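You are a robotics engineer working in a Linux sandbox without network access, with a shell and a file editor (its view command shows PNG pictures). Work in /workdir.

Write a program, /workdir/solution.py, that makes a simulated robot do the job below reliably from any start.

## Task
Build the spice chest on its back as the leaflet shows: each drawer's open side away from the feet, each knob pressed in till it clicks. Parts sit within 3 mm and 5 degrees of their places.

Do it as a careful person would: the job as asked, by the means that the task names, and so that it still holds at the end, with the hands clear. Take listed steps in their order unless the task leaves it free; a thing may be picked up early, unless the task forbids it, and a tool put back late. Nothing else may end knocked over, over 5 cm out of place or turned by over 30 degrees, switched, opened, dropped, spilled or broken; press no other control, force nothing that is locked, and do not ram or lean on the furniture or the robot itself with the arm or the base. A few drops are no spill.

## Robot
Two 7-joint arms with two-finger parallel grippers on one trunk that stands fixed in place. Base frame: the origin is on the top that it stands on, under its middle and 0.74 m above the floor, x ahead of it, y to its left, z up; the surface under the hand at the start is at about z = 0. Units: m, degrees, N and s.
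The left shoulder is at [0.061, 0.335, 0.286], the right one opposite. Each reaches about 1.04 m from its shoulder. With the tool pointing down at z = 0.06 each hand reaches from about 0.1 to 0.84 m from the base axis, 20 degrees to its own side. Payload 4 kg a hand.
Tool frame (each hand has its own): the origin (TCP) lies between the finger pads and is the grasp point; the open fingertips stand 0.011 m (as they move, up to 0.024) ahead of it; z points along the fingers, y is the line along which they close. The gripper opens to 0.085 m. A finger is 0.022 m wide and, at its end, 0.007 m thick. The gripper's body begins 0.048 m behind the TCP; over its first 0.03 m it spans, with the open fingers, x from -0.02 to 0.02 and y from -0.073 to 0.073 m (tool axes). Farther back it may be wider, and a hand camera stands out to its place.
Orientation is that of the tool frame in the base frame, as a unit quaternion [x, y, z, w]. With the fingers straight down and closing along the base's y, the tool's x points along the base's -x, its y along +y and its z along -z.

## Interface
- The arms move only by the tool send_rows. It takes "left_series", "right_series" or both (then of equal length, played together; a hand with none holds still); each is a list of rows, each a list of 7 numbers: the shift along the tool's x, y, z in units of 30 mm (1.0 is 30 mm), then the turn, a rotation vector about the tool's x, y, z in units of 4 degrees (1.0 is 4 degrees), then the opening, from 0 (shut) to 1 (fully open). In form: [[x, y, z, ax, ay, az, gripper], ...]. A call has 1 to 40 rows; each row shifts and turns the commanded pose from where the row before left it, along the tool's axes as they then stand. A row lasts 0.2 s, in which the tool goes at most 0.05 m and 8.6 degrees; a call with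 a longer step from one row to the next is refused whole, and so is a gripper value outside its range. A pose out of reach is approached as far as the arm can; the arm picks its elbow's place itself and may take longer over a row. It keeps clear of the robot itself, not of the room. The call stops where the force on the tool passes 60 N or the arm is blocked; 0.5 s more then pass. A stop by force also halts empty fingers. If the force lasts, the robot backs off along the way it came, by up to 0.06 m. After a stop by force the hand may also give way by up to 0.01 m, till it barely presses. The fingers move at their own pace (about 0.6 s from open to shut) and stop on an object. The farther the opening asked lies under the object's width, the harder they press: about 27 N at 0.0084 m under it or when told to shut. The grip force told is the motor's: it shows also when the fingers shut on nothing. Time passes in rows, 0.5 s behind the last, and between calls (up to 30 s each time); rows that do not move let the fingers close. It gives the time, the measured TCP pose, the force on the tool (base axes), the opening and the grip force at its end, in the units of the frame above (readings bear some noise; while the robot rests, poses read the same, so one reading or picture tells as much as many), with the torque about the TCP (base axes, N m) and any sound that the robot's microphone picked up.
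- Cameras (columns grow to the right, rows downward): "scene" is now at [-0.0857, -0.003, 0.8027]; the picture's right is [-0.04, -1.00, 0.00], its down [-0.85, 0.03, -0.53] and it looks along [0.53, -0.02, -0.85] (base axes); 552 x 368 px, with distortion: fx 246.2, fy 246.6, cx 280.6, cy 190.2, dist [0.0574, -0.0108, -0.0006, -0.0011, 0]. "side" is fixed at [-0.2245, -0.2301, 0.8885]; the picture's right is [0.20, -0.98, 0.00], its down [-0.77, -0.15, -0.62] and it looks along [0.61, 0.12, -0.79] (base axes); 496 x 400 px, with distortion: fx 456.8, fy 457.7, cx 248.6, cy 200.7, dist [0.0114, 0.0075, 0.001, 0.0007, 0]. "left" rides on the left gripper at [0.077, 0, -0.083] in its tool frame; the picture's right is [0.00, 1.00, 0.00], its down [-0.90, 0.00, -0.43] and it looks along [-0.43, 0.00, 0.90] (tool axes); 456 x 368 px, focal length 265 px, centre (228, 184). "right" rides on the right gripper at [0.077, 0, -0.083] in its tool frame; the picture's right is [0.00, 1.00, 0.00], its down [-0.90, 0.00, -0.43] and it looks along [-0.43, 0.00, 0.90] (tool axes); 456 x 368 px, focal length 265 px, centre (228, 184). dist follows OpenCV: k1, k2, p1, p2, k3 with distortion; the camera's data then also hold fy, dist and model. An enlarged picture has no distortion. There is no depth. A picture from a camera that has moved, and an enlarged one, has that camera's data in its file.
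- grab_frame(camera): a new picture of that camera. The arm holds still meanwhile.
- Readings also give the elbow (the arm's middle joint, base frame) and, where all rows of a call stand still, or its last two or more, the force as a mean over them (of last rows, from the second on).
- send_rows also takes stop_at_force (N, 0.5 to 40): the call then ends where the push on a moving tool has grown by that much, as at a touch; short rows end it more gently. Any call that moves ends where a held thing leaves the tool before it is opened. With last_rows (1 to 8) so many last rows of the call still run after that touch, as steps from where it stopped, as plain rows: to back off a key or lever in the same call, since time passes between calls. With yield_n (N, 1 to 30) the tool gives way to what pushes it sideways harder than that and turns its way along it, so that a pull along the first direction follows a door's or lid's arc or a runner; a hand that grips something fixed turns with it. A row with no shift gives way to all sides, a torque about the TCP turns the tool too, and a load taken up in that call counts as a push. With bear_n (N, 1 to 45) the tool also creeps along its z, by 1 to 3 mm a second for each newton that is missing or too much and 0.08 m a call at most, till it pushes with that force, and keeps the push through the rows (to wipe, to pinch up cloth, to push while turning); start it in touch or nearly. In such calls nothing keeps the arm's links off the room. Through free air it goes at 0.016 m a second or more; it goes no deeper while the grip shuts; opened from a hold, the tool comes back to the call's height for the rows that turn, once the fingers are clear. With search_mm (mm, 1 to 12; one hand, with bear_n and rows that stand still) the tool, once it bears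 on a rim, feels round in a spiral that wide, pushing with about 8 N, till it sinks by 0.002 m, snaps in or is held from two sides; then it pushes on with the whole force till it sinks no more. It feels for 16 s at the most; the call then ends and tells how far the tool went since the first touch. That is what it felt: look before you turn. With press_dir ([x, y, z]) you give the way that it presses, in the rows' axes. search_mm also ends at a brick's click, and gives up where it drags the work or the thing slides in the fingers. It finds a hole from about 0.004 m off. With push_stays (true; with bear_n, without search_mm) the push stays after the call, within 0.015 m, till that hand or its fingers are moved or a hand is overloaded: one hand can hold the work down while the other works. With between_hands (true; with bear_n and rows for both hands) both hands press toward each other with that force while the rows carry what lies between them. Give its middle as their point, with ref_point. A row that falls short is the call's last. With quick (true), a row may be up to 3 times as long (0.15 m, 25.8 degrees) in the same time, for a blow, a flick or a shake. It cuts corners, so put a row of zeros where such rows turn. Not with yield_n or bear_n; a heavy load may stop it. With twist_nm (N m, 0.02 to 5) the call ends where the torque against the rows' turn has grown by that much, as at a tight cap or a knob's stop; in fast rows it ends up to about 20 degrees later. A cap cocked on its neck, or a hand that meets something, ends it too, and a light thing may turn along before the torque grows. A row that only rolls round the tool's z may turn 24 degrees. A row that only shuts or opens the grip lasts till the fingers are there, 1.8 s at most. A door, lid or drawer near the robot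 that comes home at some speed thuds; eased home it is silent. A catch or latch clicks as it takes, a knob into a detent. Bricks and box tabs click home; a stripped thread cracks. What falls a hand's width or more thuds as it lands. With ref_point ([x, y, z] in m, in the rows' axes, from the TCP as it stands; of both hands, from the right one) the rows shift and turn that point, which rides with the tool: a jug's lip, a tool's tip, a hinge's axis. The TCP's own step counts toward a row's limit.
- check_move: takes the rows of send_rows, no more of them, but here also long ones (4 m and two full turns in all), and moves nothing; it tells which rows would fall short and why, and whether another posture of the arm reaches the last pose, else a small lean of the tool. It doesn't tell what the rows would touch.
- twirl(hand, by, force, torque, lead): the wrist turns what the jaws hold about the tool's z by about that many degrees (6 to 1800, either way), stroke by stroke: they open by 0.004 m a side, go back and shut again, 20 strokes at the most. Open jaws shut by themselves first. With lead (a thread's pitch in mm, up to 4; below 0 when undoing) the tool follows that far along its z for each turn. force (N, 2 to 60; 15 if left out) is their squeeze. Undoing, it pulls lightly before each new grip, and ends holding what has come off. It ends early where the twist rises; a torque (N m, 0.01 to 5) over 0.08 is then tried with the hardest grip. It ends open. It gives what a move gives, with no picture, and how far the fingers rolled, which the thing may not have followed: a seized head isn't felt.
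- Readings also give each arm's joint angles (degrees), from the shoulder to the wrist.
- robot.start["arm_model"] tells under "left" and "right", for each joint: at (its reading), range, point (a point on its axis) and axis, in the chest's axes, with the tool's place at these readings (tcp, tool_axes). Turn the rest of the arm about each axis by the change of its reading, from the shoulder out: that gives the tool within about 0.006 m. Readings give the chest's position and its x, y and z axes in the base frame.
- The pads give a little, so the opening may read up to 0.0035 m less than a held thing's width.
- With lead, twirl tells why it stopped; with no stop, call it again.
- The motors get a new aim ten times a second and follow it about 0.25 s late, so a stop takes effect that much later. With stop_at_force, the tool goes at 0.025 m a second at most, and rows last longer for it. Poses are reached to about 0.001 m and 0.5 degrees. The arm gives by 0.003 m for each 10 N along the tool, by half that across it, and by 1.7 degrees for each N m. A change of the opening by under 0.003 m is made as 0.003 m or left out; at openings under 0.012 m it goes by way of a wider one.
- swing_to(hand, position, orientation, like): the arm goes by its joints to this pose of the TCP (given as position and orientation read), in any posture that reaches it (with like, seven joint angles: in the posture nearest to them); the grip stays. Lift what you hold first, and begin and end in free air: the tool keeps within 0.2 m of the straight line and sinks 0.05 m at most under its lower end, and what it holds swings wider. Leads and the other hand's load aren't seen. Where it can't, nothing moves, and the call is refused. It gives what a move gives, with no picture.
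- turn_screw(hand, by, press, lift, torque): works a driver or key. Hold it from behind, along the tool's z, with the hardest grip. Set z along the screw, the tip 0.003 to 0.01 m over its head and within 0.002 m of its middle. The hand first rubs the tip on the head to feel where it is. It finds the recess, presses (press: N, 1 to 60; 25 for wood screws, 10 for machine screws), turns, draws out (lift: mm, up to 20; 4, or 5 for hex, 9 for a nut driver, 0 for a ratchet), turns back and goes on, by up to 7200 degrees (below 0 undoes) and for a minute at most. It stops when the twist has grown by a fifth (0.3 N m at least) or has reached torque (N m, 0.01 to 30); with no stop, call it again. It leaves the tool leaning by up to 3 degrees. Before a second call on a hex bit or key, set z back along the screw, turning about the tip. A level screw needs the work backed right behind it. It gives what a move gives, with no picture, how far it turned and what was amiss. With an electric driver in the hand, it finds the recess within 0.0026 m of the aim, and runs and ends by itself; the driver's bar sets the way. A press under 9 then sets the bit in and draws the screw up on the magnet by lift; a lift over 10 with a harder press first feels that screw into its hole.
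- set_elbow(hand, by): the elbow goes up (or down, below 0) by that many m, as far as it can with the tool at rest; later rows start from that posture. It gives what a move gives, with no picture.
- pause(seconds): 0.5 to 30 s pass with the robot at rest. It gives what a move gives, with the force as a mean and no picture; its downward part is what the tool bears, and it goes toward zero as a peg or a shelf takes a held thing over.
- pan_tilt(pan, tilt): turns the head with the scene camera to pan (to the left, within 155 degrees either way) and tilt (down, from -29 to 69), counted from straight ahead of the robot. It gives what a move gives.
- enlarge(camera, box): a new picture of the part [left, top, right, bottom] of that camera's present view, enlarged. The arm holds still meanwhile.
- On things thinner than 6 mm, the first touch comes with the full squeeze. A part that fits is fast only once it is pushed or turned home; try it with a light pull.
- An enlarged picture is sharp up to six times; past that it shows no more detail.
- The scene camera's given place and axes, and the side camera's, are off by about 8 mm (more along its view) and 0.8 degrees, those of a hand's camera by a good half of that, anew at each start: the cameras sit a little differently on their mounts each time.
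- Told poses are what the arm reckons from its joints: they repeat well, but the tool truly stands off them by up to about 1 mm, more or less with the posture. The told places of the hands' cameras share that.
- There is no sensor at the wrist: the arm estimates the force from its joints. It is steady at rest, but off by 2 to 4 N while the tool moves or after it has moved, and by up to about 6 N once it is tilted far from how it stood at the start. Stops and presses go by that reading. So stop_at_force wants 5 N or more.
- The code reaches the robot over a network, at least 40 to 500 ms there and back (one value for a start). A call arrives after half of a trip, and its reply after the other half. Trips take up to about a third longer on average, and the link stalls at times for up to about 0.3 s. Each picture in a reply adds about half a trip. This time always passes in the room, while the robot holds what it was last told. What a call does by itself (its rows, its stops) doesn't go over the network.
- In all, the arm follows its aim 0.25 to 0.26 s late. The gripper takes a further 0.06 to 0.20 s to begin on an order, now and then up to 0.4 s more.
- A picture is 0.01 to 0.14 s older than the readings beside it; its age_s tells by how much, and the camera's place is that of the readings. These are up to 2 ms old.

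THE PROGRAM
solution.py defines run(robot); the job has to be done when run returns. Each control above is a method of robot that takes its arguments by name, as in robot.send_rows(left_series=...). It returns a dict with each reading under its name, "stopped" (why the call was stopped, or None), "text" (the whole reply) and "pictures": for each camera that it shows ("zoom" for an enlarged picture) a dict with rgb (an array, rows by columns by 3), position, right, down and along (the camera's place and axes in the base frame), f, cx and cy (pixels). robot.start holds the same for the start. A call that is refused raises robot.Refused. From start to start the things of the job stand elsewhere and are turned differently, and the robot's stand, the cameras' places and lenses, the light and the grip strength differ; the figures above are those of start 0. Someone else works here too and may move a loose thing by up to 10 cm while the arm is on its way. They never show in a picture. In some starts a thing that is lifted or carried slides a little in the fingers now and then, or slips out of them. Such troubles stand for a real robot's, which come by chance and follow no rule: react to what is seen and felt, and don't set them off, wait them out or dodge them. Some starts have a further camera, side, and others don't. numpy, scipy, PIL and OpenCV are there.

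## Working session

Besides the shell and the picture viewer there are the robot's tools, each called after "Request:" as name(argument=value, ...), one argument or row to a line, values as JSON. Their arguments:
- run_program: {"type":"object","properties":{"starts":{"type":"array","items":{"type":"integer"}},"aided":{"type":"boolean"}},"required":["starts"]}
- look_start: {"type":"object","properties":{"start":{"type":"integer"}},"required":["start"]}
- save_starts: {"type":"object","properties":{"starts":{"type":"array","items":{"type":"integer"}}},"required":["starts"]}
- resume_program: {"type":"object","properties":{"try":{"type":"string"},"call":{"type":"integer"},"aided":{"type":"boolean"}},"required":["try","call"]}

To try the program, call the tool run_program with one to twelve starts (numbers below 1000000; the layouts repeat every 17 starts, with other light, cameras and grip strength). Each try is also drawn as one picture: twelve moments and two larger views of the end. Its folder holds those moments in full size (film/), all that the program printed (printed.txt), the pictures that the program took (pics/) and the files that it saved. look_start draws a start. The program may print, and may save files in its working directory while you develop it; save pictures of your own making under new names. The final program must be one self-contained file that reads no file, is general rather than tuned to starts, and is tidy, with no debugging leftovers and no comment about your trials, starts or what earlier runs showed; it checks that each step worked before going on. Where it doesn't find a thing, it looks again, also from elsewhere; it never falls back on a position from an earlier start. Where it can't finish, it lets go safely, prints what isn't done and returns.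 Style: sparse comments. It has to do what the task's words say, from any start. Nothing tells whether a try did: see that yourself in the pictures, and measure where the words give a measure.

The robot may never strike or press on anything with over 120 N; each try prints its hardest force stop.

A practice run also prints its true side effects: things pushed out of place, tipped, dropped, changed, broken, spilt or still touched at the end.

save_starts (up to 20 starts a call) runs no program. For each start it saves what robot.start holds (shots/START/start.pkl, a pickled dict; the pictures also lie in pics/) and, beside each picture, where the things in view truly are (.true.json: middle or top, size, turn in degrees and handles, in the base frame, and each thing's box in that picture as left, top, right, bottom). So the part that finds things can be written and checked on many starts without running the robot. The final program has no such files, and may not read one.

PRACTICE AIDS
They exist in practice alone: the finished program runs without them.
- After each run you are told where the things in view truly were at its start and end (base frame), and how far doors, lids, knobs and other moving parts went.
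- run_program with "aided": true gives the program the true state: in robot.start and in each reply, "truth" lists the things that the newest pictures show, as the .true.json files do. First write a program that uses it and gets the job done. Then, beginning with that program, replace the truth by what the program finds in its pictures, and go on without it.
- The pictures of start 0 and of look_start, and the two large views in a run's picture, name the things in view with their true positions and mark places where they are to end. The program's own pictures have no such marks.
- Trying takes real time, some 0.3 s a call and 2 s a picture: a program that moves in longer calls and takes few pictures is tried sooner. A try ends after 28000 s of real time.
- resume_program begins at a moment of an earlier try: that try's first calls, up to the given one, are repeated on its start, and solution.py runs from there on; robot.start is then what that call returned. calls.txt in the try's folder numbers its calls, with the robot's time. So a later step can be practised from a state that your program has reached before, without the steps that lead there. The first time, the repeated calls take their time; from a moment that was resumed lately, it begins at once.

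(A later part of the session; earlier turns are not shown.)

```bash
cd /workdir && cat src/c_arm.py src/e_rig.py
```

```text
# ---------------------------------------------------------------- the arms

FULL_OPENING = 0.085
CAMERA = rigid(np.array([[0, 1, 0], [-0.9018, 0, -0.4322], [-0.4322, 0, 0.9018]]).T, (0.077, 0, -0.083))
MAST = np.array([(-0.012 - 0.09 * z, 0, z, 0.045) for z in np.arange(0.03, 0.9, 0.05)])
BODY_SPHERES = [(0, -0.015, -0.07, 0.024), (0, 0.015, -0.07, 0.024), (0, 0, -0.115, 0.043), (0, 0, -0.16, 0.042),
                (0, 0, -0.2, 0.042), (0, 0, -0.25, 0.046), (0, 0, -0.305, 0.052), (-0.042, 0, -0.1, 0.024),
                (0.082, 0, -0.098, 0.022), (0.055, 0, -0.112, 0.012), (0.06, -0.028, -0.152, 0.026),
                (0.06, 0.028, -0.152, 0.026)]


def fingertip(opening):
    """How far the fingertips stand ahead of the TCP."""
    return np.sqrt(0.0571 ** 2 - (opening / 2 - 0.0055) ** 2) - 0.0328


def hand_spheres(opening):
    """Rows of x, y, z, radius and the wanted room, in the tool frame."""
    tip, y = fingertip(opening), opening / 2
    finger = [(x, y + 0.0035, tip - back, 0.0035, 0.002) for x in (-0.008, 0.008) for back in (0.003, 0.013, 0.025)]
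    finger += [(0, y + 0.0035, tip - 0.003, 0.0035, 0.002), (0, y + 0.0065, tip - 0.014, 0.007, 0.002),
               (0, y + 0.0065, tip - 0.028, 0.008, 0.002), (0, y + 0.008, tip - 0.049, 0.016, 0.003),
               (0, y + 0.02, tip - 0.057, 0.014, 0.003), (0, y / 2 + 0.036, -0.056, 0.016, 0.004),
               (0, 0.056, -0.076, 0.017, 0.004)]
    finger = np.array(finger)
    return np.vstack([finger, finger * (1, -1, 1, 1, 1), np.c_[BODY_SPHERES, np.full(len(BODY_SPHERES), 0.008)]])


def finger_boxes(opening):
    tip, y = fingertip(opening), opening / 2
    parts = [((-0.0115, y, tip - 0.038), (0.0115, y + 0.014, tip + 0.001)),
             ((-0.02, y - 0.002, -0.055), (0.02, y + 0.032, tip - 0.037)),
             ((-0.02, min(y, 0.02), -0.062), (0.02, 0.075, tip - 0.055)), ((-0.02, 0, -0.08), (0.022, 0.04, -0.046))]
    return [Box.between(np.multiply(a, (1, s, 1)), np.multiply(b, (1, s, 1))) for a, b in parts for s in (-1, 1)]


class Arm:
    """One arm's kinematics, for many postures at a time, and its present state."""

    def __init__(self, name, start):
        self.name, self.side = name, 1 if name == 'left' else -1
        model = start['arm_model'][name]
        chest = rigid(np.array(start['chest axes']).T, start['chest position'])
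        self.zero = np.radians(model['at'])
        self.limits = np.radians(np.array(model['range']) + (6, -6))
        self.limits[3], self.limits[6] = np.radians((14, 142)), np.radians((-163, 163))
        self.pivots = apply(chest, model['point'])
        self.axes = unit(np.array(model['axis']) @ chest[:3, :3].T)
        self.rest = chest @ rigid(Rotation.from_matrix(np.array(model['tool_axes']).T).as_matrix(), model['tcp'])
        self.twists = np.zeros((7, 4, 4))
        for X, axis, pivot in zip(self.twists, self.axes, self.pivots):
            X[:3, :3], X[:3, 3] = np.cross(np.eye(3), axis), np.cross(pivot, axis)
        self.base = self.pivots[0] * (1, 1, 0)
        self.column = np.array([(*self.base[:2], z, 0.048) for z in np.arange(0.02, 0.33, 0.03)])
        self.read(start)
        self.aim, self.grip = self.T, FULL_OPENING
        self.held, self.hold = None, None
        self.parking = self.solve([shift(0.12, 0.67 * self.side, 0.37) @ facing(-100 * self.side)])[0][0]

    def read(self, reply):
        self.T = rigid(Rotation.from_quat(reply[self.name + '_orientation']).as_matrix(), reply[self.name + '_position'])
        self.q = np.radians(reply[self.name + '_joint angles'])
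        self.opening = reply[self.name + '_opening']
        self.force = np.array(reply[self.name + '_force'])

    def forward(self, Q):
        G = np.tile(np.eye(4), (len(Q), 1, 1))
        pivots, axes = [], []
        for X, axis, pivot, angle in zip(self.twists, self.axes, self.pivots, (Q - self.zero).T[:, :, None, None]):
            pivots.append(G[:, :3, :3] @ pivot + G[:, :3, 3])
            axes.append(G[:, :3, :3] @ axis)
            G = G @ (np.eye(4) + np.sin(angle) * X + (1 - np.cos(angle)) * (X @ X))
        return G @ self.rest, np.stack(pivots, 1), np.stack(axes, 1)

    def solve(self, targets, swivel=0.0, seed=None):
        """Elbow-up postures for the targets with joint 3 at swivel (or near seed), and which are usable."""
        targets = np.array(targets)
        wrist = targets[:, :3, 3] - 0.31 * targets[:, :3, 2] - self.base
        Q = np.tile([0, 0.4, 0, 1.6, 0, 1.2, 0] if seed is None else seed, (len(targets), 1))
        if seed is None:
            Q[:, 2] = swivel
            Q[:, 0] = np.arctan2(wrist[:, 1], wrist[:, 0]) * self.axes[0, 2] + 0.6 * Q[:, 2]
            T, _, axes = self.forward(Q)
            x, want = T[:, :3, 0], targets[:, :3, 0]
            Q[:, 6] = np.arctan2((np.cross(x, want) * axes[:, 6]).sum(1), (x * want).sum(1))
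        for _ in range(22):
            T, pivots, axes = self.forward(Q)
            turn = Rotation.from_matrix(targets[:, :3, :3] @ T[:, :3, :3].transpose(0, 2, 1)).as_rotvec()
            error = np.c_[targets[:, :3, 3] - T[:, :3, 3], 0.3 * turn]
            if abs(error).max() < 1e-4:
                break
            J = np.concatenate([np.cross(axes, T[:, None, :3, 3] - pivots), 0.3 * axes], 2)
            J[:, 2] *= seed is not None
            step = (J @ np.linalg.solve(J.transpose(0, 2, 1) @ J + 1e-4 * np.eye(6), error[..., None]))[..., 0]
            Q += step / np.maximum(abs(step).max(1, keepdims=True) / 0.4, 1)
        reached = abs(error).max(1) < 5e-4
        if seed is not None:
            return Q, reached
        Q = (Q + np.pi) % (2 * np.pi) - np.pi
        return Q, reached & ((Q > self.limits[:, 0]) & (Q < self.limits[:, 1])).all(1) & (Q[:, 5] > np.radians(14))

    def links(self, pivots):
        """Spheres along the upper arm and the forearm."""
        share = np.linspace(0.15, 1, 7)[:, None]
        spans = [pivots[:, a, None] * (1 - share) + pivots[:, b, None] * share for a, b in ((1, 3), (3, 5))]
        return np.concatenate(spans, 1), np.r_[np.full(7, 0.058), np.linspace(0.052, 0.044, 7)]

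    def spheres(self, q, with_hand=True):
        T, pivots, _ = self.forward(q[None])
        centres, radii = self.links(pivots)
        parts = [self.column, np.c_[centres[0], radii]]
        if with_hand:
            hand = hand_spheres(self.opening)
            parts.append(np.c_[apply(T[0], hand[:, :3]), hand[:, 3]])
        return np.vstack(parts)

    def room(self, Q, opening, boxes, others, load=None):
        """For each posture, the least distance to anything beyond the room wanted; below 0 is too close."""
        T, pivots, _ = self.forward(Q)
        hand = hand_spheres(opening)
        fingers = len(hand) - len(BODY_SPHERES)
        if load is not None:
            hand = np.vstack([hand, np.c_[load, np.tile((0, 0.012), (len(load), 1))]])
        links, radii = self.links(pivots)
        on_hand = np.einsum('nij,mj->nmi', T[:, :3, :3], hand[:, :3]) + T[:, None, :3, 3]
        X = np.concatenate([on_hand, links], 1)
        size = np.r_[hand[:, 3] + hand[:, 4], radii + 0.02]
        least = (X[..., 2] - size)[:, fingers:].min(1)
        low, high = X.min((0, 1)) - 0.1, X.max((0, 1)) + 0.1
        for box in boxes:
            corners = box.corners()
            if (corners.min(0) < high).all() and (corners.max(0) > low).all():
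                least = np.minimum(least, (box.distance(X) - size).min(1))
        for spheres, count, extra in ((np.vstack([others, MAST]), len(size), 0.012), (self.column, len(hand), 0.008)):
            squares = (X[:, :count] ** 2).sum(2)[..., None] + (spheres[:, :3] ** 2).sum(1)
            d = np.sqrt(np.maximum(squares - 2 * X[:, :count] @ spheres[:, :3].T, 0))
            least = np.minimum(least, (d - spheres[:, 3] - size[:count, None] - extra).min((1, 2)))
        d = norm(on_hand[:, :, None] - links[:, None, :5], axis=3) - radii[:5] - size[:len(hand), None]
        return np.minimum(least, d.min((1, 2)))



# ---------------------------------------------------------------- moving and looking

SWIVELS = np.radians((0, 35, -35))
SIGHT = np.array([-np.sin(np.radians(17.6)), 0, np.cos(np.radians(17.6))])


def viewpoints(target, distances, leans, yaws=range(0, 360, 30)):
    """Tool poses whose camera sees the target along yaw, the sight line leaning from plumb by lean."""
    return [shift(*target) @ facing(yaw, lean - 17.6) @ shift(*-(CAMERA[:3, 3] + SIGHT * distance))
            for distance in distances for lean in leans for yaw in yaws]


def effort(q0, q1):
    return norm((q1 - q0) * (1, 1, 1, 1, 1, 1, 0.5))


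class Rig:
    """The robot among the things that it knows of."""

    def __init__(self, robot):
        self.robot = robot
        self.arms = [Arm(name, robot.start) for name in ('left', 'right')]
        self.cameras = {name: Camera(name, robot.start['pictures'][name]) for name in ('left', 'right', 'scene')}
        self.things = []
        self.busy = self.arms[0]

    def call(self, control, **arguments):
        reply = getattr(self.robot, control)(**arguments)
        for arm in self.arms:
            arm.read(reply)
        return reply

    def other(self, arm):
        return self.arms[arm is self.arms[0]]

    def boxes(self, *left_out):
        left_out += tuple(arm.held for arm in self.arms)
        return [box for thing in self.things if thing not in left_out for box in thing.boxes()]

    def follow(self, arm, poses, rest=0, **options):
        """Sends the tool through the poses, and returns the reply."""
        poses = list(poses)
        poses += (poses[-1:] or [arm.aim]) * rest
        for first in range(0, len(poses), 40):
            rows = []
            for T in poses[first:first + 40]:
                step = untwist(inv(arm.aim) @ T)
                rows.append(np.r_[step[:3] / 0.03, np.degrees(step[3:]) / 4, arm.grip / FULL_OPENING].tolist())
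                arm.aim = T
            reply = self.call('send_rows', **{arm.name + '_series': rows}, **options)
            distance, angle = gap(arm.aim, arm.T)
            astray = reply['stopped'] or distance > 0.0015 or angle > 0.8
            arm.aim = arm.T if astray else blend(arm.aim, arm.T, 0.35)
            if reply['stopped']:
                break
        return reply

    def move(self, arm, T, exact=False):
        """A straight move through free air."""
        for _ in range(3):
            reply = self.follow(arm, line(arm.aim, T, 0.02), rest=1)
            distance, angle = gap(arm.T, T)
            if reply['stopped']:
                raise Trouble(f'the {arm.name} arm was stopped: {reply["stopped"]}')
            if distance < (0.0006 if exact else 0.003) and angle < (0.4 if exact else 1.5):
                return
        if distance > 0.003 or angle > 1.5:
            raise Trouble(f'the {arm.name} arm fell short')

    def feel(self, arm, T, force=8.0, step=0.004):
        """A slow straight move that ends at a touch; returns the reply."""
        return self.follow(arm, line(arm.aim, T, step), stop_at_force=force)

    def open(self, arm, opening):
        arm.grip = float(np.clip(opening, 0, FULL_OPENING))
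        return self.follow(arm, [], rest=2)

    def room(self, arm, Q, opening, left_out=(), load=None, parked=True):
        other = self.other(arm)
        return arm.room(Q, opening, self.boxes(*left_out), other.spheres(other.parking if parked else other.q), load)

    def postures(self, arm, options, opening, left_out=(), load=None):
        """For each option, a list of poses: joint angles that pass through them with room, or None."""
        options = np.array(options)
        found = [None] * len(options)
        for swivel in SWIVELS:
            wanted = np.array([i for i, Q in enumerate(found) if Q is None])
            if len(wanted):
                Q, usable = arm.solve(options[wanted].reshape(-1, 4, 4), swivel)
                Q = Q.reshape(len(wanted), -1, 7)
                usable = usable.reshape(len(wanted), -1).all(1) & (abs(np.diff(Q, axis=1)) < 0.9).all((1, 2))
                if usable.any():
                    room = self.room(arm, Q[usable].reshape(-1, 7), opening, left_out, load)
                    usable[usable] = room.reshape(usable.sum(), -1).min(1) > 0
                for i, path in zip(wanted[usable], Q[usable]):
                    found[i] = path
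        return found

    def route(self, arm, q, opening, parked):
        """The lowest way to the posture q: straight up, across by the joints, straight down."""
        goal = arm.forward(q[None])[0][0]
        load = None if arm.held is None else apply(arm.hold, arm.held.shape.skin())
        room = lambda Q: self.room(arm, Q, opening, load=load, parked=parked)
        least = np.minimum(room(np.array([arm.q, q])), 0) - 0.001
        lower, upper = sorted((arm.T[2, 3], goal[2, 3]))
        heights = np.r_[lower, np.arange(lower + 0.03, upper, 0.04), np.arange(upper, max(upper, 0.45) + 0.06, 0.025)]
        for tuck in (0, 0.25, 0.5):
            for height in heights:
                ends = [[T] + line(T, raised(T, max(height - T[2, 3], 0))) for T in (arm.T, goal)]
                (up, up_ok), (down, down_ok) = (arm.solve(poses, seed=seed) for poses, seed in zip(ends, (arm.q, q)))
                share = np.linspace(0, 1, int(abs(down[-1] - up[-1]).max() / 0.03) + 2)[:, None]
                across = up[-1] * (1 - share) + down[-1] * share
                across += np.sin(np.pi * share) * tuck * np.array([0, -1, 0, 0.3, 0, 0.7, 0])
                if not (up_ok.all() and down_ok.all()):
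                    continue
                if room(up).min() > least[0] and room(down).min() > least[1] and (
                        room(across) > np.where(share[:, 0] < 0.5, *least) * (height == lower)).all():
                    return ends[0][1:] + list(arm.forward(across)[0]), down[-1], ends[1][::-1]
        raise Trouble(f'no free way for the {arm.name} arm')

    def sweep(self, arm, poses):
        rows, last = [], arm.aim
        for T, following in zip(poses, poses[1:] + [None]):
            if following is None or max(np.divide(gap(last, following), (0.03, 7))) > 1:
                rows += line(last, T, 0.04, 8)
                last = T
        reply = self.follow(arm, rows, rest=1)
        if reply['stopped']:
            raise Trouble(f'the {arm.name} arm was stopped: {reply["stopped"]}')

    def travel(self, arm, q, opening=None, alone=False):
        """Goes round all known things to the posture q; the other arm makes way first."""
        if not alone:
            self.park(self.other(arm))
            self.busy = arm
        if opening is not None:
            arm.grip = opening
        for _ in range(3):
            across, above, down = self.route(arm, q, arm.opening if opening is None else opening, False)
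            self.sweep(arm, across)
            if abs(arm.q - above).max() > np.radians(18) and gap(arm.T, down[0])[0] < 0.01:
                self.straighten(arm, above, down[0])
            if gap(arm.T, down[0])[0] < 0.01:
                if len(down) > 2 or gap(arm.T, down[-1])[0] > 0.003:
                    self.sweep(arm, down)
                if gap(arm.T, down[-1])[0] < 0.004:
                    return
        raise Trouble(f'the {arm.name} arm fell short')

    def straighten(self, arm, q, T):
        """Brings the elbow and the wrist back to the planned posture."""
        load = None if arm.held is None else apply(arm.hold, arm.held.shape.skin())
        room = self.room(arm, np.linspace(arm.q, q, 9), arm.opening, load=load, parked=False)
        if room.min() > min(room[0], room[-1], 0) - 0.004:
            try:
                self.call('swing_to', hand=arm.name, position=T[:3, 3].tolist(), like=np.degrees(q).tolist(),
                          orientation=Rotation.from_matrix(T[:3, :3]).as_quat().tolist())
                arm.aim = arm.T
            except self.robot.Refused:
                pass

    def park(self, arm):
        if gap(arm.T, arm.forward(arm.parking[None])[0][0])[0] > 0.02:
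            self.travel(arm, arm.parking, alone=True)

    def look(self, name, around=None, zoom=5.0):
        """A picture from a camera, enlarged round the given points if there are any."""
        arm = next((arm for arm in self.arms if arm.name == name), None)
        spheres = np.vstack([MAST[:12] * (1, 1, 1, 0.6)] + [each.spheres(each.q, each is not arm) for each in self.arms])
        camera = self.cameras[name]
        if around is None and arm:
            picture = self.robot.grab_frame(camera=name)['pictures'][name]
        else:
            camera.told = arm.T @ CAMERA if arm else camera.told
            picture = self.robot.enlarge(camera=name, box=camera.frame(around, zoom))['pictures']['zoom']
        return View(picture, camera, spheres, arm and arm.opening)

    def visit(self, poses, arms=None, opening=FULL_OPENING, penalties=None):
        """Brings a hand to the handiest of the poses; returns its arm, or None if all are out of reach."""
        choices = []
        for arm in arms or self.arms:
            load = None if arm.held is None else apply(arm.hold, arm.held.shape.skin())
            for i, Q in enumerate(self.postures(arm, [[T] for T in poses], opening, load=load)):
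                if Q is not None:
                    cost = effort(arm.q, Q[0]) + 2 * abs(Q[0, 2]) + (arm is not self.busy)
                    choices.append((cost + (0 if penalties is None else penalties[i]), arm, Q[0]))
        for _, arm, q in sorted(choices, key=lambda choice: choice[0])[:1]:
            self.travel(arm, q, opening if arm.held is None else None)
            return arm
```

```bash
cd /workdir && cat src/d_vision.py
```

```text
# ---------------------------------------------------------------- pictures

ON_TABLE = (0.01, 0.01, 0.0002, 0.001, 0.001, 0.2)
UNCALIBRATED = (0.01, 0.01, 0.008, 0.015, 0.015, 0.1)
LYING = (0.0003, 0.01, 0.01, 0.3, 0.06, 0.001)
FIXED = (1e-6,) * 6
AREA = (-0.2, -0.62, 1.02, 0.78)


class Camera:
    def __init__(self, name, picture):
        self.name, self.f = name, picture['f']
        self.centre, self.size = np.array([picture['cx'], picture['cy']]), np.array(picture['rgb'].shape[1::-1])
        self.told, self.mount = None, np.eye(4)
        self.doubt = np.repeat((0.008, 0.014) if name == 'scene' else (0.005, 0.008), 3)
        self.tint = np.zeros(2)

    def learn_tint(self, views, boxes=()):
        """The bare top's colour, as the commonest pale tint in front of the robot."""
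        grid = np.stack(np.meshgrid(np.arange(0.05, 0.48, 0.006), np.arange(-0.3, 0.4, 0.006), 0), -1).reshape(-1, 3)
        tints = np.vstack([view.sample(np.dstack(view.chroma()[:2]), view.project(grid)[None])[0][view.sees(grid, boxes)]
                           for view in views])
        self.tint = np.zeros(2)
        for radius in (0.3, 0.1, 0.06, 0.04, 0.04):
            self.tint = np.median(tints[norm(tints - self.tint, axis=1) < radius], axis=0)

    def frame(self, points, zoom):
        """The part of the picture to enlarge so as to show the points."""
        if points is None:
            return [0, 0, *self.size.tolist()]
        X = apply(inv(self.told @ self.mount), points)
        pixels = np.clip(X[:, :2] / np.maximum(X[:, 2:], 0.01) * self.f + self.centre, 0, self.size)
        size = self.size * np.clip(((np.ptp(pixels, axis=0) + 12) / self.size).max(), 1 / zoom, 1)
        corner = np.clip((pixels.min(0) + pixels.max(0) - size) / 2, 0, self.size - size)
        return np.r_[corner, corner + size].round().astype(int).tolist()


class View:
    """A picture with its camera's pose, and a mask of where the robot does not stand in the way."""

    def __init__(self, picture, camera, spheres, opening=None):
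        self.camera, self.rgb = camera, picture['rgb']
        axes = np.array([picture['right'], picture['down'], picture['along']], float).T
        self.told = rigid(Rotation.from_matrix(axes).as_matrix(), picture['position'])
        camera.told = self.told
        self.f, self.centre = picture['f'], np.array([picture['cx'], picture['cy']]) - 0.5
        self.size = np.array(self.rgb.shape[1::-1])
        self.image = cv2.GaussianBlur(self.rgb.astype(np.float32), (0, 0), 0.7)
        self.tool = self.told @ inv(CAMERA)
        self.fingers = [] if opening is None else [box.moved(self.tool) for box in finger_boxes(opening)]
        self.open = np.ones(self.rgb.shape[:2], np.uint8)
        for x, y, z, radius in np.c_[apply(inv(self.T), spheres[:, :3]), spheres[:, 3]]:
            if z > radius + 0.01 and np.hypot(x, y) < 3 * z:
                u, v = np.array([x, y]) / z * self.f + self.centre
                cv2.circle(self.open, (int(u), int(v)), int(self.f * radius * 1.15 * norm((x, y, z)) / z ** 2), 0, -1)

    @property
    def T(self):
        return self.told @ self.camera.mount

    def project(self, X):
        X = apply(inv(self.T), X)
        return X[..., :2] / np.maximum(X[..., 2:], 0.005) * self.f + self.centre

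    def onto(self, pixels, z):
        """Where the pixels' rays meet the level z."""
        rays = np.c_[(np.array(pixels, float) - self.centre) / self.f, np.ones(len(pixels))] @ self.T[:3, :3].T
        return self.T[:3, 3] + rays * ((z - self.T[2, 3]) / np.minimum(rays[:, 2:], -0.02))

    def sample(self, image, pixels, outside=0.0):
        pixels = np.clip(pixels, -9, 9999).astype(np.float32)
        return cv2.remap(image, pixels[..., 0], pixels[..., 1], cv2.INTER_LINEAR, borderValue=outside)

    def sees(self, X, boxes=()):
        pixels = self.project(X)
        seen = ((pixels > 3) & (pixels < self.size - 4)).all(1) & (self.sample(self.open, pixels[None])[0] > 0)
        for box in list(boxes) + self.fingers:
            seen &= ~box.hides(self.T[:3, 3], X)
        return seen

    def mask(self, boxes=(), grow=0.003):
        mask = self.open.copy()
        for box in list(boxes) + self.fingers:
            corners = box.corners(grow)
            if apply(inv(self.T), corners)[:, 2].min() > 0.01:
                cv2.fillConvexPoly(mask, cv2.convexHull(self.project(corners).round().astype(np.int32)), 0)
        return mask

    def chroma(self):
        light = np.log(self.image + 4)
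        return light[..., 0] - light[..., 1], light[..., 1] - light[..., 2], light[..., 1]

    def colour(self, name):
        red, yellow, light = self.chroma()
        red, yellow = red - self.camera.tint[0], yellow - self.camera.tint[1]
        grey = (abs(red) < 0.09) & (abs(yellow) < 0.08)
        if name == 'bare':
            return grey
        if name == 'brown':
            return (red > 0.17) & (red + yellow > 0.3) & (red > 0.75 * yellow)
        if name == 'cream':
            return ((red + yellow > 0.08) & (red > -0.04) & (red < 0.26) & (yellow < 0.36)) | (self.image[..., 1] > 235)
        return ((red < -0.12) & ('green' in name)) | ((red > 0.38) & (red > 0.8 * yellow) & ('red' in name))

    def find_edges(self, pixels, normals, reach):
        """Offsets along the normals to the best edge within reach, and that edge's contrast."""
        steps = np.arange(-reach - 1, reach + 1.01, 0.5)
        along = normals[:, ::-1] * (-1, 1)
        probes = pixels[:, None] + steps[:, None] * normals[:, None]
        profile = sum(self.sample(self.image, np.clip(probes + side * along[:, None], 0, self.size - 1))
                      for side in (-1.5, 0, 1.5)) / 3
        slope = norm(profile[:, 2:] - profile[:, :-2], axis=2)
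        peak = (slope[:, 1:-1] >= slope[:, 2:]) & (slope[:, 1:-1] >= slope[:, :-2])
        merit = peak * np.sqrt(slope[:, 1:-1]) * np.exp(-0.8 * (steps[2:-2] / reach) ** 2)
        best, rows = merit.argmax(1), np.arange(len(slope))
        a, b, c = (slope[rows, best + k] for k in range(3))
        return steps[best + 2] + 0.25 * (a - c) / np.minimum(a - 2 * b + c, -1e-6), b * (merit.max(1) > 0)


def outline(shape, T, view, boxes):
    """The shape's visible edge points, their pixels, the edges' normals there, and pixels per metre."""
    points, tangents = shape.edges(apply(inv(T), view.T[:3, 3]))
    pixels = view.project(apply(T, points))
    along = view.project(apply(T, points + 1e-4 * tangents)) - pixels
    scale = view.f / norm(view.T[:3, 3] - apply(T, shape.bounds.T[:3, 3]))
    if len(points):
        usable = view.sees(apply(T, points), boxes) & (norm(along, axis=1) > 0.25e-4 * scale)
        if usable.sum() > 4:
            return points[usable], pixels[usable], unit(along[usable])[:, ::-1] * (-1, 1), scale


def observe(shape, T, view, boxes, reach):
    """Pairs the shape's visible edge points with edges in the picture."""
    seen = outline(shape, T, view, boxes)
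    if seen:
        points, pixels, normals, scale = seen
        offset, contrast = view.find_edges(pixels, normals, np.clip(np.ceil(reach * scale), 2, 40))
        return points, pixels + offset[:, None] * normals, normals, contrast > 3.5


def sharpest(shape, T, grid, views, boxes, blur, above=-1.0):
    """Of the shifts and turns (x, y, radians) in the shape's xy plane, the one with most contrast across its edges."""
    score = -1e-4 * norm(grid[:, :2], axis=1)
    c, s = np.cos(grid[:, 2:]), np.sin(grid[:, 2:])
    for view in views:
        points, tangents = shape.edges(apply(inv(T), view.T[:3, 3]))
        usable = view.sees(apply(T, points), boxes) & (points[:, 2] > above)
        if usable.sum() > 4:
            pixels, ahead = (view.project(apply(T, np.dstack([c * x - s * y + grid[:, :1], s * x + c * y + grid[:, 1:2], z + 0 * c])))
                             for x, y, z in (points[usable].T, (points + 1e-4 * tangents)[usable].T))
            across = unit(ahead - pixels)[..., ::-1] * (-1, 1) * max(1.2, blur * view.f / norm(view.T[:3, 3] - T[:3, 3]))
            step = view.sample(view.image, pixels + across) - view.sample(view.image, pixels - across)
            score = score + np.sqrt(np.minimum(norm(step, axis=2), 50)).sum(1)
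    x, y, angle = grid[score.argmax()]
    return T @ flat(x, y, np.degrees(angle))


def slide(shape, T, views, boxes=(), span=0.012, turn=4.0):
    steps = np.linspace(-1, 1, 2 * int(np.clip(span / 0.0015, 4, 8)) + 1)
    grid = np.array(list(itertools.product(steps * span, steps * span, np.linspace(-1, 1, 5) * np.radians(turn))))
    return sharpest(shape, T, grid, views, boxes, 0.8 * span * (steps[1] - steps[0]))


def adjust(T, prior, pairs, doubt, cameras=(), rounds=3):
    """Robust least squares on paired edges, for the pose and for the mounts of the given cameras."""
    weights = 1 / np.concatenate([doubt] + [camera.doubt for camera in cameras]) ** 2
    for _ in range(rounds):
        errors, rows = [], []
        for view, (points, targets, normals, found) in pairs:
            points, targets, normals = points[found], targets[found], normals[found]
            relative = inv(view.T) @ T
            X = apply(relative, points)
            errors.append(((X[:, :2] / X[:, 2:] * view.f + view.centre - targets) * normals).sum(1))
            g = view.f / X[:, 2:] * np.c_[normals, -(normals * X[:, :2]).sum(1) / X[:, 2]]
            local = g @ relative[:3, :3]
            rows.append(np.hstack([local, np.cross(points, local)] + [
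                np.c_[g, np.cross(X, g)] * -float(camera is view.camera) for camera in cameras]))
        spread = np.concatenate([np.full(len(e), max(0.4, 2 * np.median(abs(e)))) for e in errors])
        error, J = np.concatenate(errors), np.vstack(rows)
        weight = 1 / (1 + (error / spread) ** 2) ** 2 / (2 * spread) ** 2
        offset = np.concatenate([untwist(inv(prior) @ T)] + [untwist(camera.mount) for camera in cameras])
        step = -np.linalg.solve(J.T @ (J * weight[:, None]) + np.diag(weights),
                                J.T @ (weight * error) + weights * offset).reshape(-1, 6)
        T = T @ twist(step[0])
        for camera, change in zip(cameras, step[1:]):
            camera.mount = camera.mount @ twist(change)
    return T, errors


def fit(shape, T, views, boxes=(), reach=0.004, doubt=ON_TABLE, cameras=(), slack=0.0005):
    """Moves the shape till its edges lie on the pictures'; returns the pose and the share of edge that does."""
    prior = T
    for factor in (1, 1, 0.7, 0.45, 0.3, 0.2, 0.1):
        seen = [(view, observe(shape, T, view, boxes, max(reach * factor, 1.5 * slack))) for view in views]
        seen = [(view, found) for view, found in seen if found]
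        pairs = [(view, found) for view, found in seen if found[3].sum() > 3]
        if not pairs:
            return T, 0.0
        T, errors = adjust(T, prior, pairs, doubt, cameras)
    near = [abs(e) < max(0.8, slack * view.f / norm(view.T[:3, 3] - T[:3, 3])) for e, (view, _) in zip(errors, pairs)]
    return T, np.concatenate(near).sum() / max(sum(len(found[0]) for _, found in seen), 25)


def levelled(T, z=0.0):
    return flat(*T[:2, 3], heading(T[:3, 0]), z)


class Plan:
    """A grid over the top on which the views vote for what stands where."""

    def __init__(self, area=AREA, cell=0.003):
        self.cell, self.corner = cell, np.array(area[:2])
        self.xy = np.stack(np.meshgrid(np.arange(area[0], area[2], cell), np.arange(area[1], area[3], cell)), -1)

    @staticmethod
    def around(T, radius, cell):
        return Plan(np.r_[T[:2, 3] - radius, T[:2, 3] + radius], cell)

    def votes(self, views, colour, heights, boxes=(), grow=0.003):
        """1 where all views show the colour at all the heights, down to -1; 0 where nothing is seen."""
        yes, seen = 0, 0
        for view in views:
            mask = view.mask(boxes, grow)
            signs = (np.where(view.colour(colour), 1, -1) * mask.astype(int)).astype(np.float32)
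            layers = np.array([view.sample(signs, view.project(np.dstack([self.xy, np.full(self.xy.shape[:2], z)])))
                               for z in heights])
            against, weight = (layers < -0.5).any(0), (abs(layers) > 0.5).mean(0)
            seen = seen + np.where(against, 1, weight)
            yes = yes + weight * ~against
        agreed = np.clip((yes / np.maximum(seen, 1e-6) - 0.6) / 0.3, -1, 1)
        return (agreed * np.minimum(seen, 1)).astype(np.float32)

    def matches(self, votes, a, b, least, ring=0.009, turn=3.0):
        """Rectangles of half sizes a and b that are filled and stand free: (score, pose), best first."""
        n = int(np.hypot(a + ring, b + ring) / self.cell) + 1
        rows, columns = np.nonzero(votes > 0.3)
        if not len(rows):
            return []
        window = np.s_[max(rows.min() - n, 0):rows.max() + n, max(columns.min() - n, 0):columns.max() + n]
        votes, xy = votes[window], self.xy[window]
        u, v = np.meshgrid(*[np.arange(-n, n + 1) * self.cell] * 2)
        best, yaws = np.full(votes.shape, -9.0), np.zeros(votes.shape)
        for yaw in np.arange(0, 180, turn):
            c, s = np.cos(np.radians(yaw)), np.sin(np.radians(yaw))
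            out = np.maximum(abs(c * u + s * v) - a, abs(c * v - s * u) - b)
            inner = np.clip(0.5 - out / self.cell, 0, 1)
            outer = np.clip(0.5 - (out - ring) / self.cell, 0, 1) - inner
            kernel = (inner / inner.sum() - outer / outer.sum()) / 2
            score = cv2.filter2D(votes, -1, kernel.astype(np.float32), borderType=cv2.BORDER_CONSTANT)
            yaws[score > best] = yaw
            best = np.maximum(best, score)
        found = []
        while best.max() > least and len(found) < 12:
            peak = np.unravel_index(best.argmax(), best.shape)
            found.append((float(best[peak]), flat(*xy[peak], yaws[peak])))
            best[Box(found[-1][1], (a, b, 1)).distance(np.dstack([xy, 0 * best])) < 0.01] = -9
        return found
```

```bash
cd /workdir && cat src/f_find.py src/g_survey.py
```

```text
# ---------------------------------------------------------------- telling the parts

def lock_on(T, view, span):
    """The carcass in one picture of a camera whose place is known only roughly."""
    best = (T, 0.0)
    for rise in (0, 0.006, -0.006, 0.012, -0.012, 0.018, -0.018):
        guess = shift(*unit(view.T[:3, 3] - T[:3, 3]) * rise) @ T
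        best = max(best, fit(CARCASS, slide(CARCASS, guess, [view], span=span), [view], reach=0.004, doubt=UNCALIBRATED),
                   key=lambda found: found[1])
        if best[1] > 0.9:
            break
    return best


def find_carcass(view, plan):
    matches = plan.matches(plan.votes([view], 'red', (0.01, 0.08)), 0.095, 0.095, 0.5, ring=0.016)
    fits = [lock_on(T @ spin('z', yaw), view, 0.012) for _, T in matches[:2] for yaw in (0, 90, 180, 270)]
    return max(fits, key=lambda found: found[1], default=(None, 0.0))


def calibrate(T, views, doubt=ON_TABLE):
    """Finds how a camera sits on its mount from its pictures of the carcass, and the carcass's pose."""
    locks = [(view, *lock_on(T, view, 0.024)) for view in views]
    pairs = [(view, observe(CARCASS, own, view, (), 0.001)) for view, own, share in locks if share > 0.8]
    if len(pairs) < min(3, len(views)):
        return T, 0.0
    T = adjust(T, T, pairs, doubt, [views[0].camera], rounds=15)[0]
    return fit(CARCASS, levelled(T), [view for view, _ in pairs], (), 0.002, doubt, [views[0].camera])


def find_easel(view):
    """Searches for the pose at which the leaflet's ten drawings stand out from the paper beside them."""
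    drawings = list(itertools.product((0.128, 0.218), (-0.15, -0.05, 0.05, 0.15))) + [(0.046, -0.1), (0.046, 0.1)]
    probes = apply(LEAN, [(x, y + aside, 0) for aside in (0, -0.05, 0.05) for x, y in drawings])
    red, yellow, _ = view.chroma()
    warmth = cv2.GaussianBlur(red + yellow, (0, 0), 0.008 * view.f)
    spots = np.stack(np.meshgrid(np.arange(0.1, 0.9, 0.012), np.arange(-0.6, 0.7, 0.012), 0), -1).reshape(-1, 3)
    best = (0.0, None)
    for yaw in range(-120, 121, 3):
        pixels = view.project(spots[:, None] + apply(spin('z', yaw), probes))
        on, left, right = view.sample(warmth, pixels).reshape(len(spots), 3, -1).swapaxes(0, 1)
        scores = np.clip((on - np.maximum(left, right)) / 0.2, -1, 1).mean(1)
        if scores.max() > best[0]:
            best = (scores.max(), flat(*spots[scores.argmax(), :2], yaw))
    if best[0] < 0.4:
        return None, best[0]
    return fit(EASEL, best[1], [view], reach=0.008, doubt=(0.006, 0.006, 0.003, 0.005, 0.005, 0.02))[0], best[0]


def settle(shape, T, views, boxes, span=0.008):
    return fit(shape, slide(shape, T, views, boxes, span), views, boxes, reach=0.003, slack=0.0008)


def apart(things, least):
    """The things, best first, without those that lie on a better one."""
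    kept = []
    for thing in things:
        if all(other.shape.bounds.moved(other.T).distance(thing.middle) > least for other in kept):
            kept.append(thing)
    return kept


def find_holes(view, boxes, plan):
    """Dark spots in cream faces at the height of a standing drawer: rows of x, y and how dark."""
    pixels = view.project(np.dstack([plan.xy, np.full(plan.xy.shape[:2], DEPTH)]))
    light = cv2.GaussianBlur(view.sample(view.chroma()[2], pixels), (0, 0), 0.0015 / plan.cell)
    cream = view.sample((view.colour('cream') * view.mask(boxes)).astype(np.float32), pixels)
    n = round(0.011 / plan.cell)
    ring = cv2.circle(np.zeros((2 * n + 1, 2 * n + 1), np.uint8), (n, n), n, 1)
    dark = (cv2.erode(light, ring) - light) * (cv2.erode(cream, ring) > 0.5)
    spots = (dark > 0.2) & (dark == cv2.dilate(dark, np.ones_like(ring)))
    return np.c_[plan.xy[spots], dark[spots]]


def showing(views, X, boxes, count=3):
    """The views that show the point best."""
    views = [view for view in views if view.sees(np.array([X]), boxes)[0]]
    return sorted(views, key=lambda view: -view.f * (view.T[2, 3] - X[2]) / norm(view.T[:3, 3] - X) ** 2)[:count]


def find_drawers(views, boxes, plan):
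    holes = np.vstack([find_holes(view, boxes, plan) for view in views])
    turns = np.radians(np.arange(0, 360, 3))
    found, tried = [], []
    for x, y, _ in holes[np.argsort(-holes[:, 2])]:
        if len(tried) < 16 and all(np.hypot(x - u, y - v) > 0.015 for u, v in tried):
            tried.append((x, y))
            best = showing(views, (x, y, DEPTH + 0.001), boxes)
            for shape in DRAWERS:
                grid = np.c_[-shape.holes[0] * np.cos(turns), -shape.holes[0] * np.sin(turns), turns]
                T = sharpest(shape, flat(x, y), grid, best, boxes, 0.003, above=DEPTH - 0.002)
                found.append((shape, *settle(shape, T, best, boxes, 0.005)))
    found.sort(key=lambda each: -each[2] - 0.1 * (each[0] is LONG_DRAWER))
    print('     shares', [(f[0].name[:2], round(float(f[2]), 2)) for f in found])
    return apart([Thing(shape, T) for shape, T, share in found if share > 0.6], 0.01)


def find_green(shape, views, boxes, plan):
    votes = plan.votes(views, 'green or red' if shape is RACK else 'green', (0.019,), boxes)
    votes = cv2.morphologyEx(votes, cv2.MORPH_CLOSE, np.ones((4, 4)))
    for _, T in plan.matches(votes, *shape.half[:2], 0.3)[:1]:
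        return Thing(shape, settle(shape, T, views, boxes, 0.012)[0])


def find_boards(rack, views, boxes):
    """Two of the rack's three slots hold a shelf, and the other one holds the dividers."""
    slots = [rack @ shift(0, y, FLOOR) for y in (-0.042, 0, 0.042)]
    shelves = [settle(DOUBLE_SHELF, T, views, boxes) for T in slots]
    order = np.argsort([share for _, share in shelves])
    found = [(DOUBLE_SHELF, *shelves[i]) for i in order[1:]]
    boxes = boxes + [DOUBLE_SHELF.bounds.moved(T) for _, T, _ in found]
    pairs = [[(shape, *settle(shape, slots[order[0]] @ shift(x), views, boxes))
              for shape, x in ((WIDE_DIVIDER, -aside), (NARROW_DIVIDER, aside))] for aside in (-0.045, 0.045)]
    found += max(pairs, key=lambda pair: pair[0][2] + pair[1][2])
    return [Thing(shape, T) for shape, T, _ in found], min(share for _, _, share in found)


def face_steps(thing, side, view, boxes, places, heights):
    """The steps in brightness at upright lines on one long face, or None if the view does not show it."""
    eye = apply(inv(thing.T), view.T[:3, 3]) - (0, side * thing.shape.half[1], np.mean(heights))
    if side * unit(eye)[1] < 0.15 or abs(eye[0]) > 1.2 * abs(eye[1]) + 0.02:
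        return None
    light, steps = view.chroma()[2], []
    for place in places:
        x, z = np.meshgrid(place + np.linspace(-0.003, 0.003, 13), np.linspace(*heights, 12))
        X = apply(thing.T, np.dstack([x, np.full(x.shape, side * thing.shape.half[1]), z]))
        rows = view.sees(X.reshape(-1, 3), boxes).reshape(x.shape).all(1)
        if rows.sum() < 5:
            return None
        profile = view.sample(light, view.project(X[rows]))
        steps.append(abs(np.median(profile[:, 5:] - profile[:, :-5], axis=0)).max())
    return steps


def grooved(shelf, side, view, boxes):
    steps = face_steps(shelf, side, view, boxes, (-0.0045, 0.0045), (0.05, 0.075))
    return steps and sum(steps) / 2


def hollow(drawer, side, view, boxes):
    a = drawer.shape.half[0] - 0.0065
    steps = face_steps(drawer, side, view, boxes, (-a, a), (0.025, 0.062))
    return steps and sum(steps) / 2


def lying(x, y, yaw):
    """A knob on the top, its peg pointing along yaw."""
    return flat(x, y, yaw, 0.0104) @ spin('y', -78)


def find_knobs(views, boxes):
    found = []
    for view in views:
        count, labels, stats, centres = cv2.connectedComponentsWithStats(view.colour('brown') * view.mask(boxes))
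        for label, spot in zip(range(1, count), view.onto(centres[1:], 0.01)):
            scale = view.f / apply(inv(view.T), spot)[2]
            if 2.2e-4 < stats[label, 4] / scale ** 2 < 7.5e-4 and (AREA[:2] < spot[:2]).all() and (spot[:2] < AREA[2:]).all():
                blob = (labels == label).astype(np.uint8)
                depth = cv2.distanceTransform(blob, cv2.DIST_L2, 5)
                head = np.argwhere(depth > 0.85 * depth.max()).mean(0)[::-1]
                pixels = np.argwhere(blob)[:, ::-1]
                far = norm(pixels - head, axis=1)
                head, tip = view.onto([head], 0.0104)[0], view.onto([pixels[far > 0.85 * far.max()].mean(0)], 0.005)[0]
                T, share = fit(KNOB, lying(*head[:2], heading(tip - head)), [view], boxes, 0.003, LYING)
                if share > 0.6:
                    found.append((share + min(scale, 3000) / 1e4, Thing(KNOB, T)))
    return apart([knob for _, knob in sorted(found, key=lambda each: -each[0])], 0.003)


# ---------------------------------------------------------------- finding the kit

QUARTERS = [Box.between((x0, y0, 0), (x1, y1, 0.09)).corners()
            for x0, x1 in ((-0.1, 0.42), (0.36, 0.95)) for y0, y1 in ((-0.45, 0.12), (0.06, 0.66))]


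def anything(height):
    return Thing(slab('anything', 0.52, 0.73, height), flat(0.62, 0.07))


class Surveyor(Rig):
    def overview(self):
        for arm in self.arms:
            self.park(arm)
        return [self.look('scene', corners) for corners in QUARTERS]

    def begin(self):
        """Finds the carcass and the leaflet, and learns how the cameras sit on their mounts."""
        for arm in self.arms:
            self.move(arm, raised(arm.T, max(0.36 - arm.T[2, 3], 0)))
        self.things = [anything(0.28)]
        for arm in self.arms:
            self.park(arm)
        pan = self.robot.start['head pan, tilt'][0]
        for aside, tilt in ((0, 56), (-15, 52), (15, 60)):
            self.call('pan_tilt', pan=pan + aside, tilt=tilt)
            self.call('pause', seconds=0.5)
            whole = self.look('scene')
            whole.camera.learn_tint([whole])
            easel, _ = find_easel(whole)
            chest, share = find_carcass(whole, Plan(cell=0.004))
            if easel is not None and share > 0.6:
                break
        else:
            raise Trouble('the carcass or the leaflet is not to be seen')
        self.easel, self.chest = Thing(EASEL, easel), Thing(CARCASS, levelled(chest))
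        self.things = [self.easel, self.chest, anything(0.1)]
        close = self.look('scene', CARCASS.bounds.moved(chest).corners(0.02))
        views = self.overview()
        for arm in self.arms[::-1]:
            views += self.circle(arm)
            for x, y in ((0.65, 0.13), (0.25, 0.15), (0.25, 0.45)) if arm.side > 0 else ((0.65, -0.12), (0.25, -0.2)):
                views += self.overlook((x, y, 0), 0.45, [arm])
        calibrate(self.chest.T, [close], FIXED)
        self.easel.T = fit(EASEL, levelled(easel), views, reach=0.012, doubt=(0.01, 0.01, 0.001, 0.005, 0.005, 0.03))[0]
        print('calibration', [(untwist(c.mount) * (1000, 1000, 1000, 57, 57, 57)).round(2) for c in self.cameras.values()])
        return views

    def circle(self, arm):
        """Calibrates the hand's camera on the carcass, with the hand turned and leant in several ways."""
        target = apply(self.chest.T, (0, 0, RIM))
        leans = np.repeat((-10, 20), 24)
        poses = viewpoints(target, [0.25], leans[::24], range(0, 360, 15))
        found = [(Q[0], lean) for Q, lean in zip(self.postures(arm, np.array(poses)[:, None], FULL_OPENING), leans)
                 if Q is not None]
        views = []
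        for spread in (2.4, 1.6):
            for i, roll in enumerate(np.linspace(-spread, spread, 4) * (1 if arm.q[6] < 0 else -1)):
                q, _ = min(found, key=lambda f: abs(f[0][6] - roll) + abs(f[0][2]) + 0.7 * (f[1] != leans[24 * (i % 2)]))
                self.travel(arm, q)
                self.follow(arm, [], rest=1)
                views.append(self.look(arm.name, CARCASS.bounds.moved(self.chest.T).corners(0.025)))
            T, share = calibrate(self.chest.T, views)
            print(arm.name, share, T[:3, 3], heading(T[:3, 0]))
            if share > 0.8:
                self.chest.T = levelled(T)
                views[0].camera.learn_tint(views, self.easel.boxes() + self.chest.boxes())
                return views
        raise Trouble(f'the {arm.name} camera does not make out the carcass')

    def overlook(self, target, distance, arms=None):
        poses = viewpoints(target, [distance], [0, 15, 30])
        arm = self.visit(poses, arms, penalties=np.repeat([0, 1, 2], len(poses) // 3))
        if arm is None:
            return []
        return [self.look(arm.name)]
```

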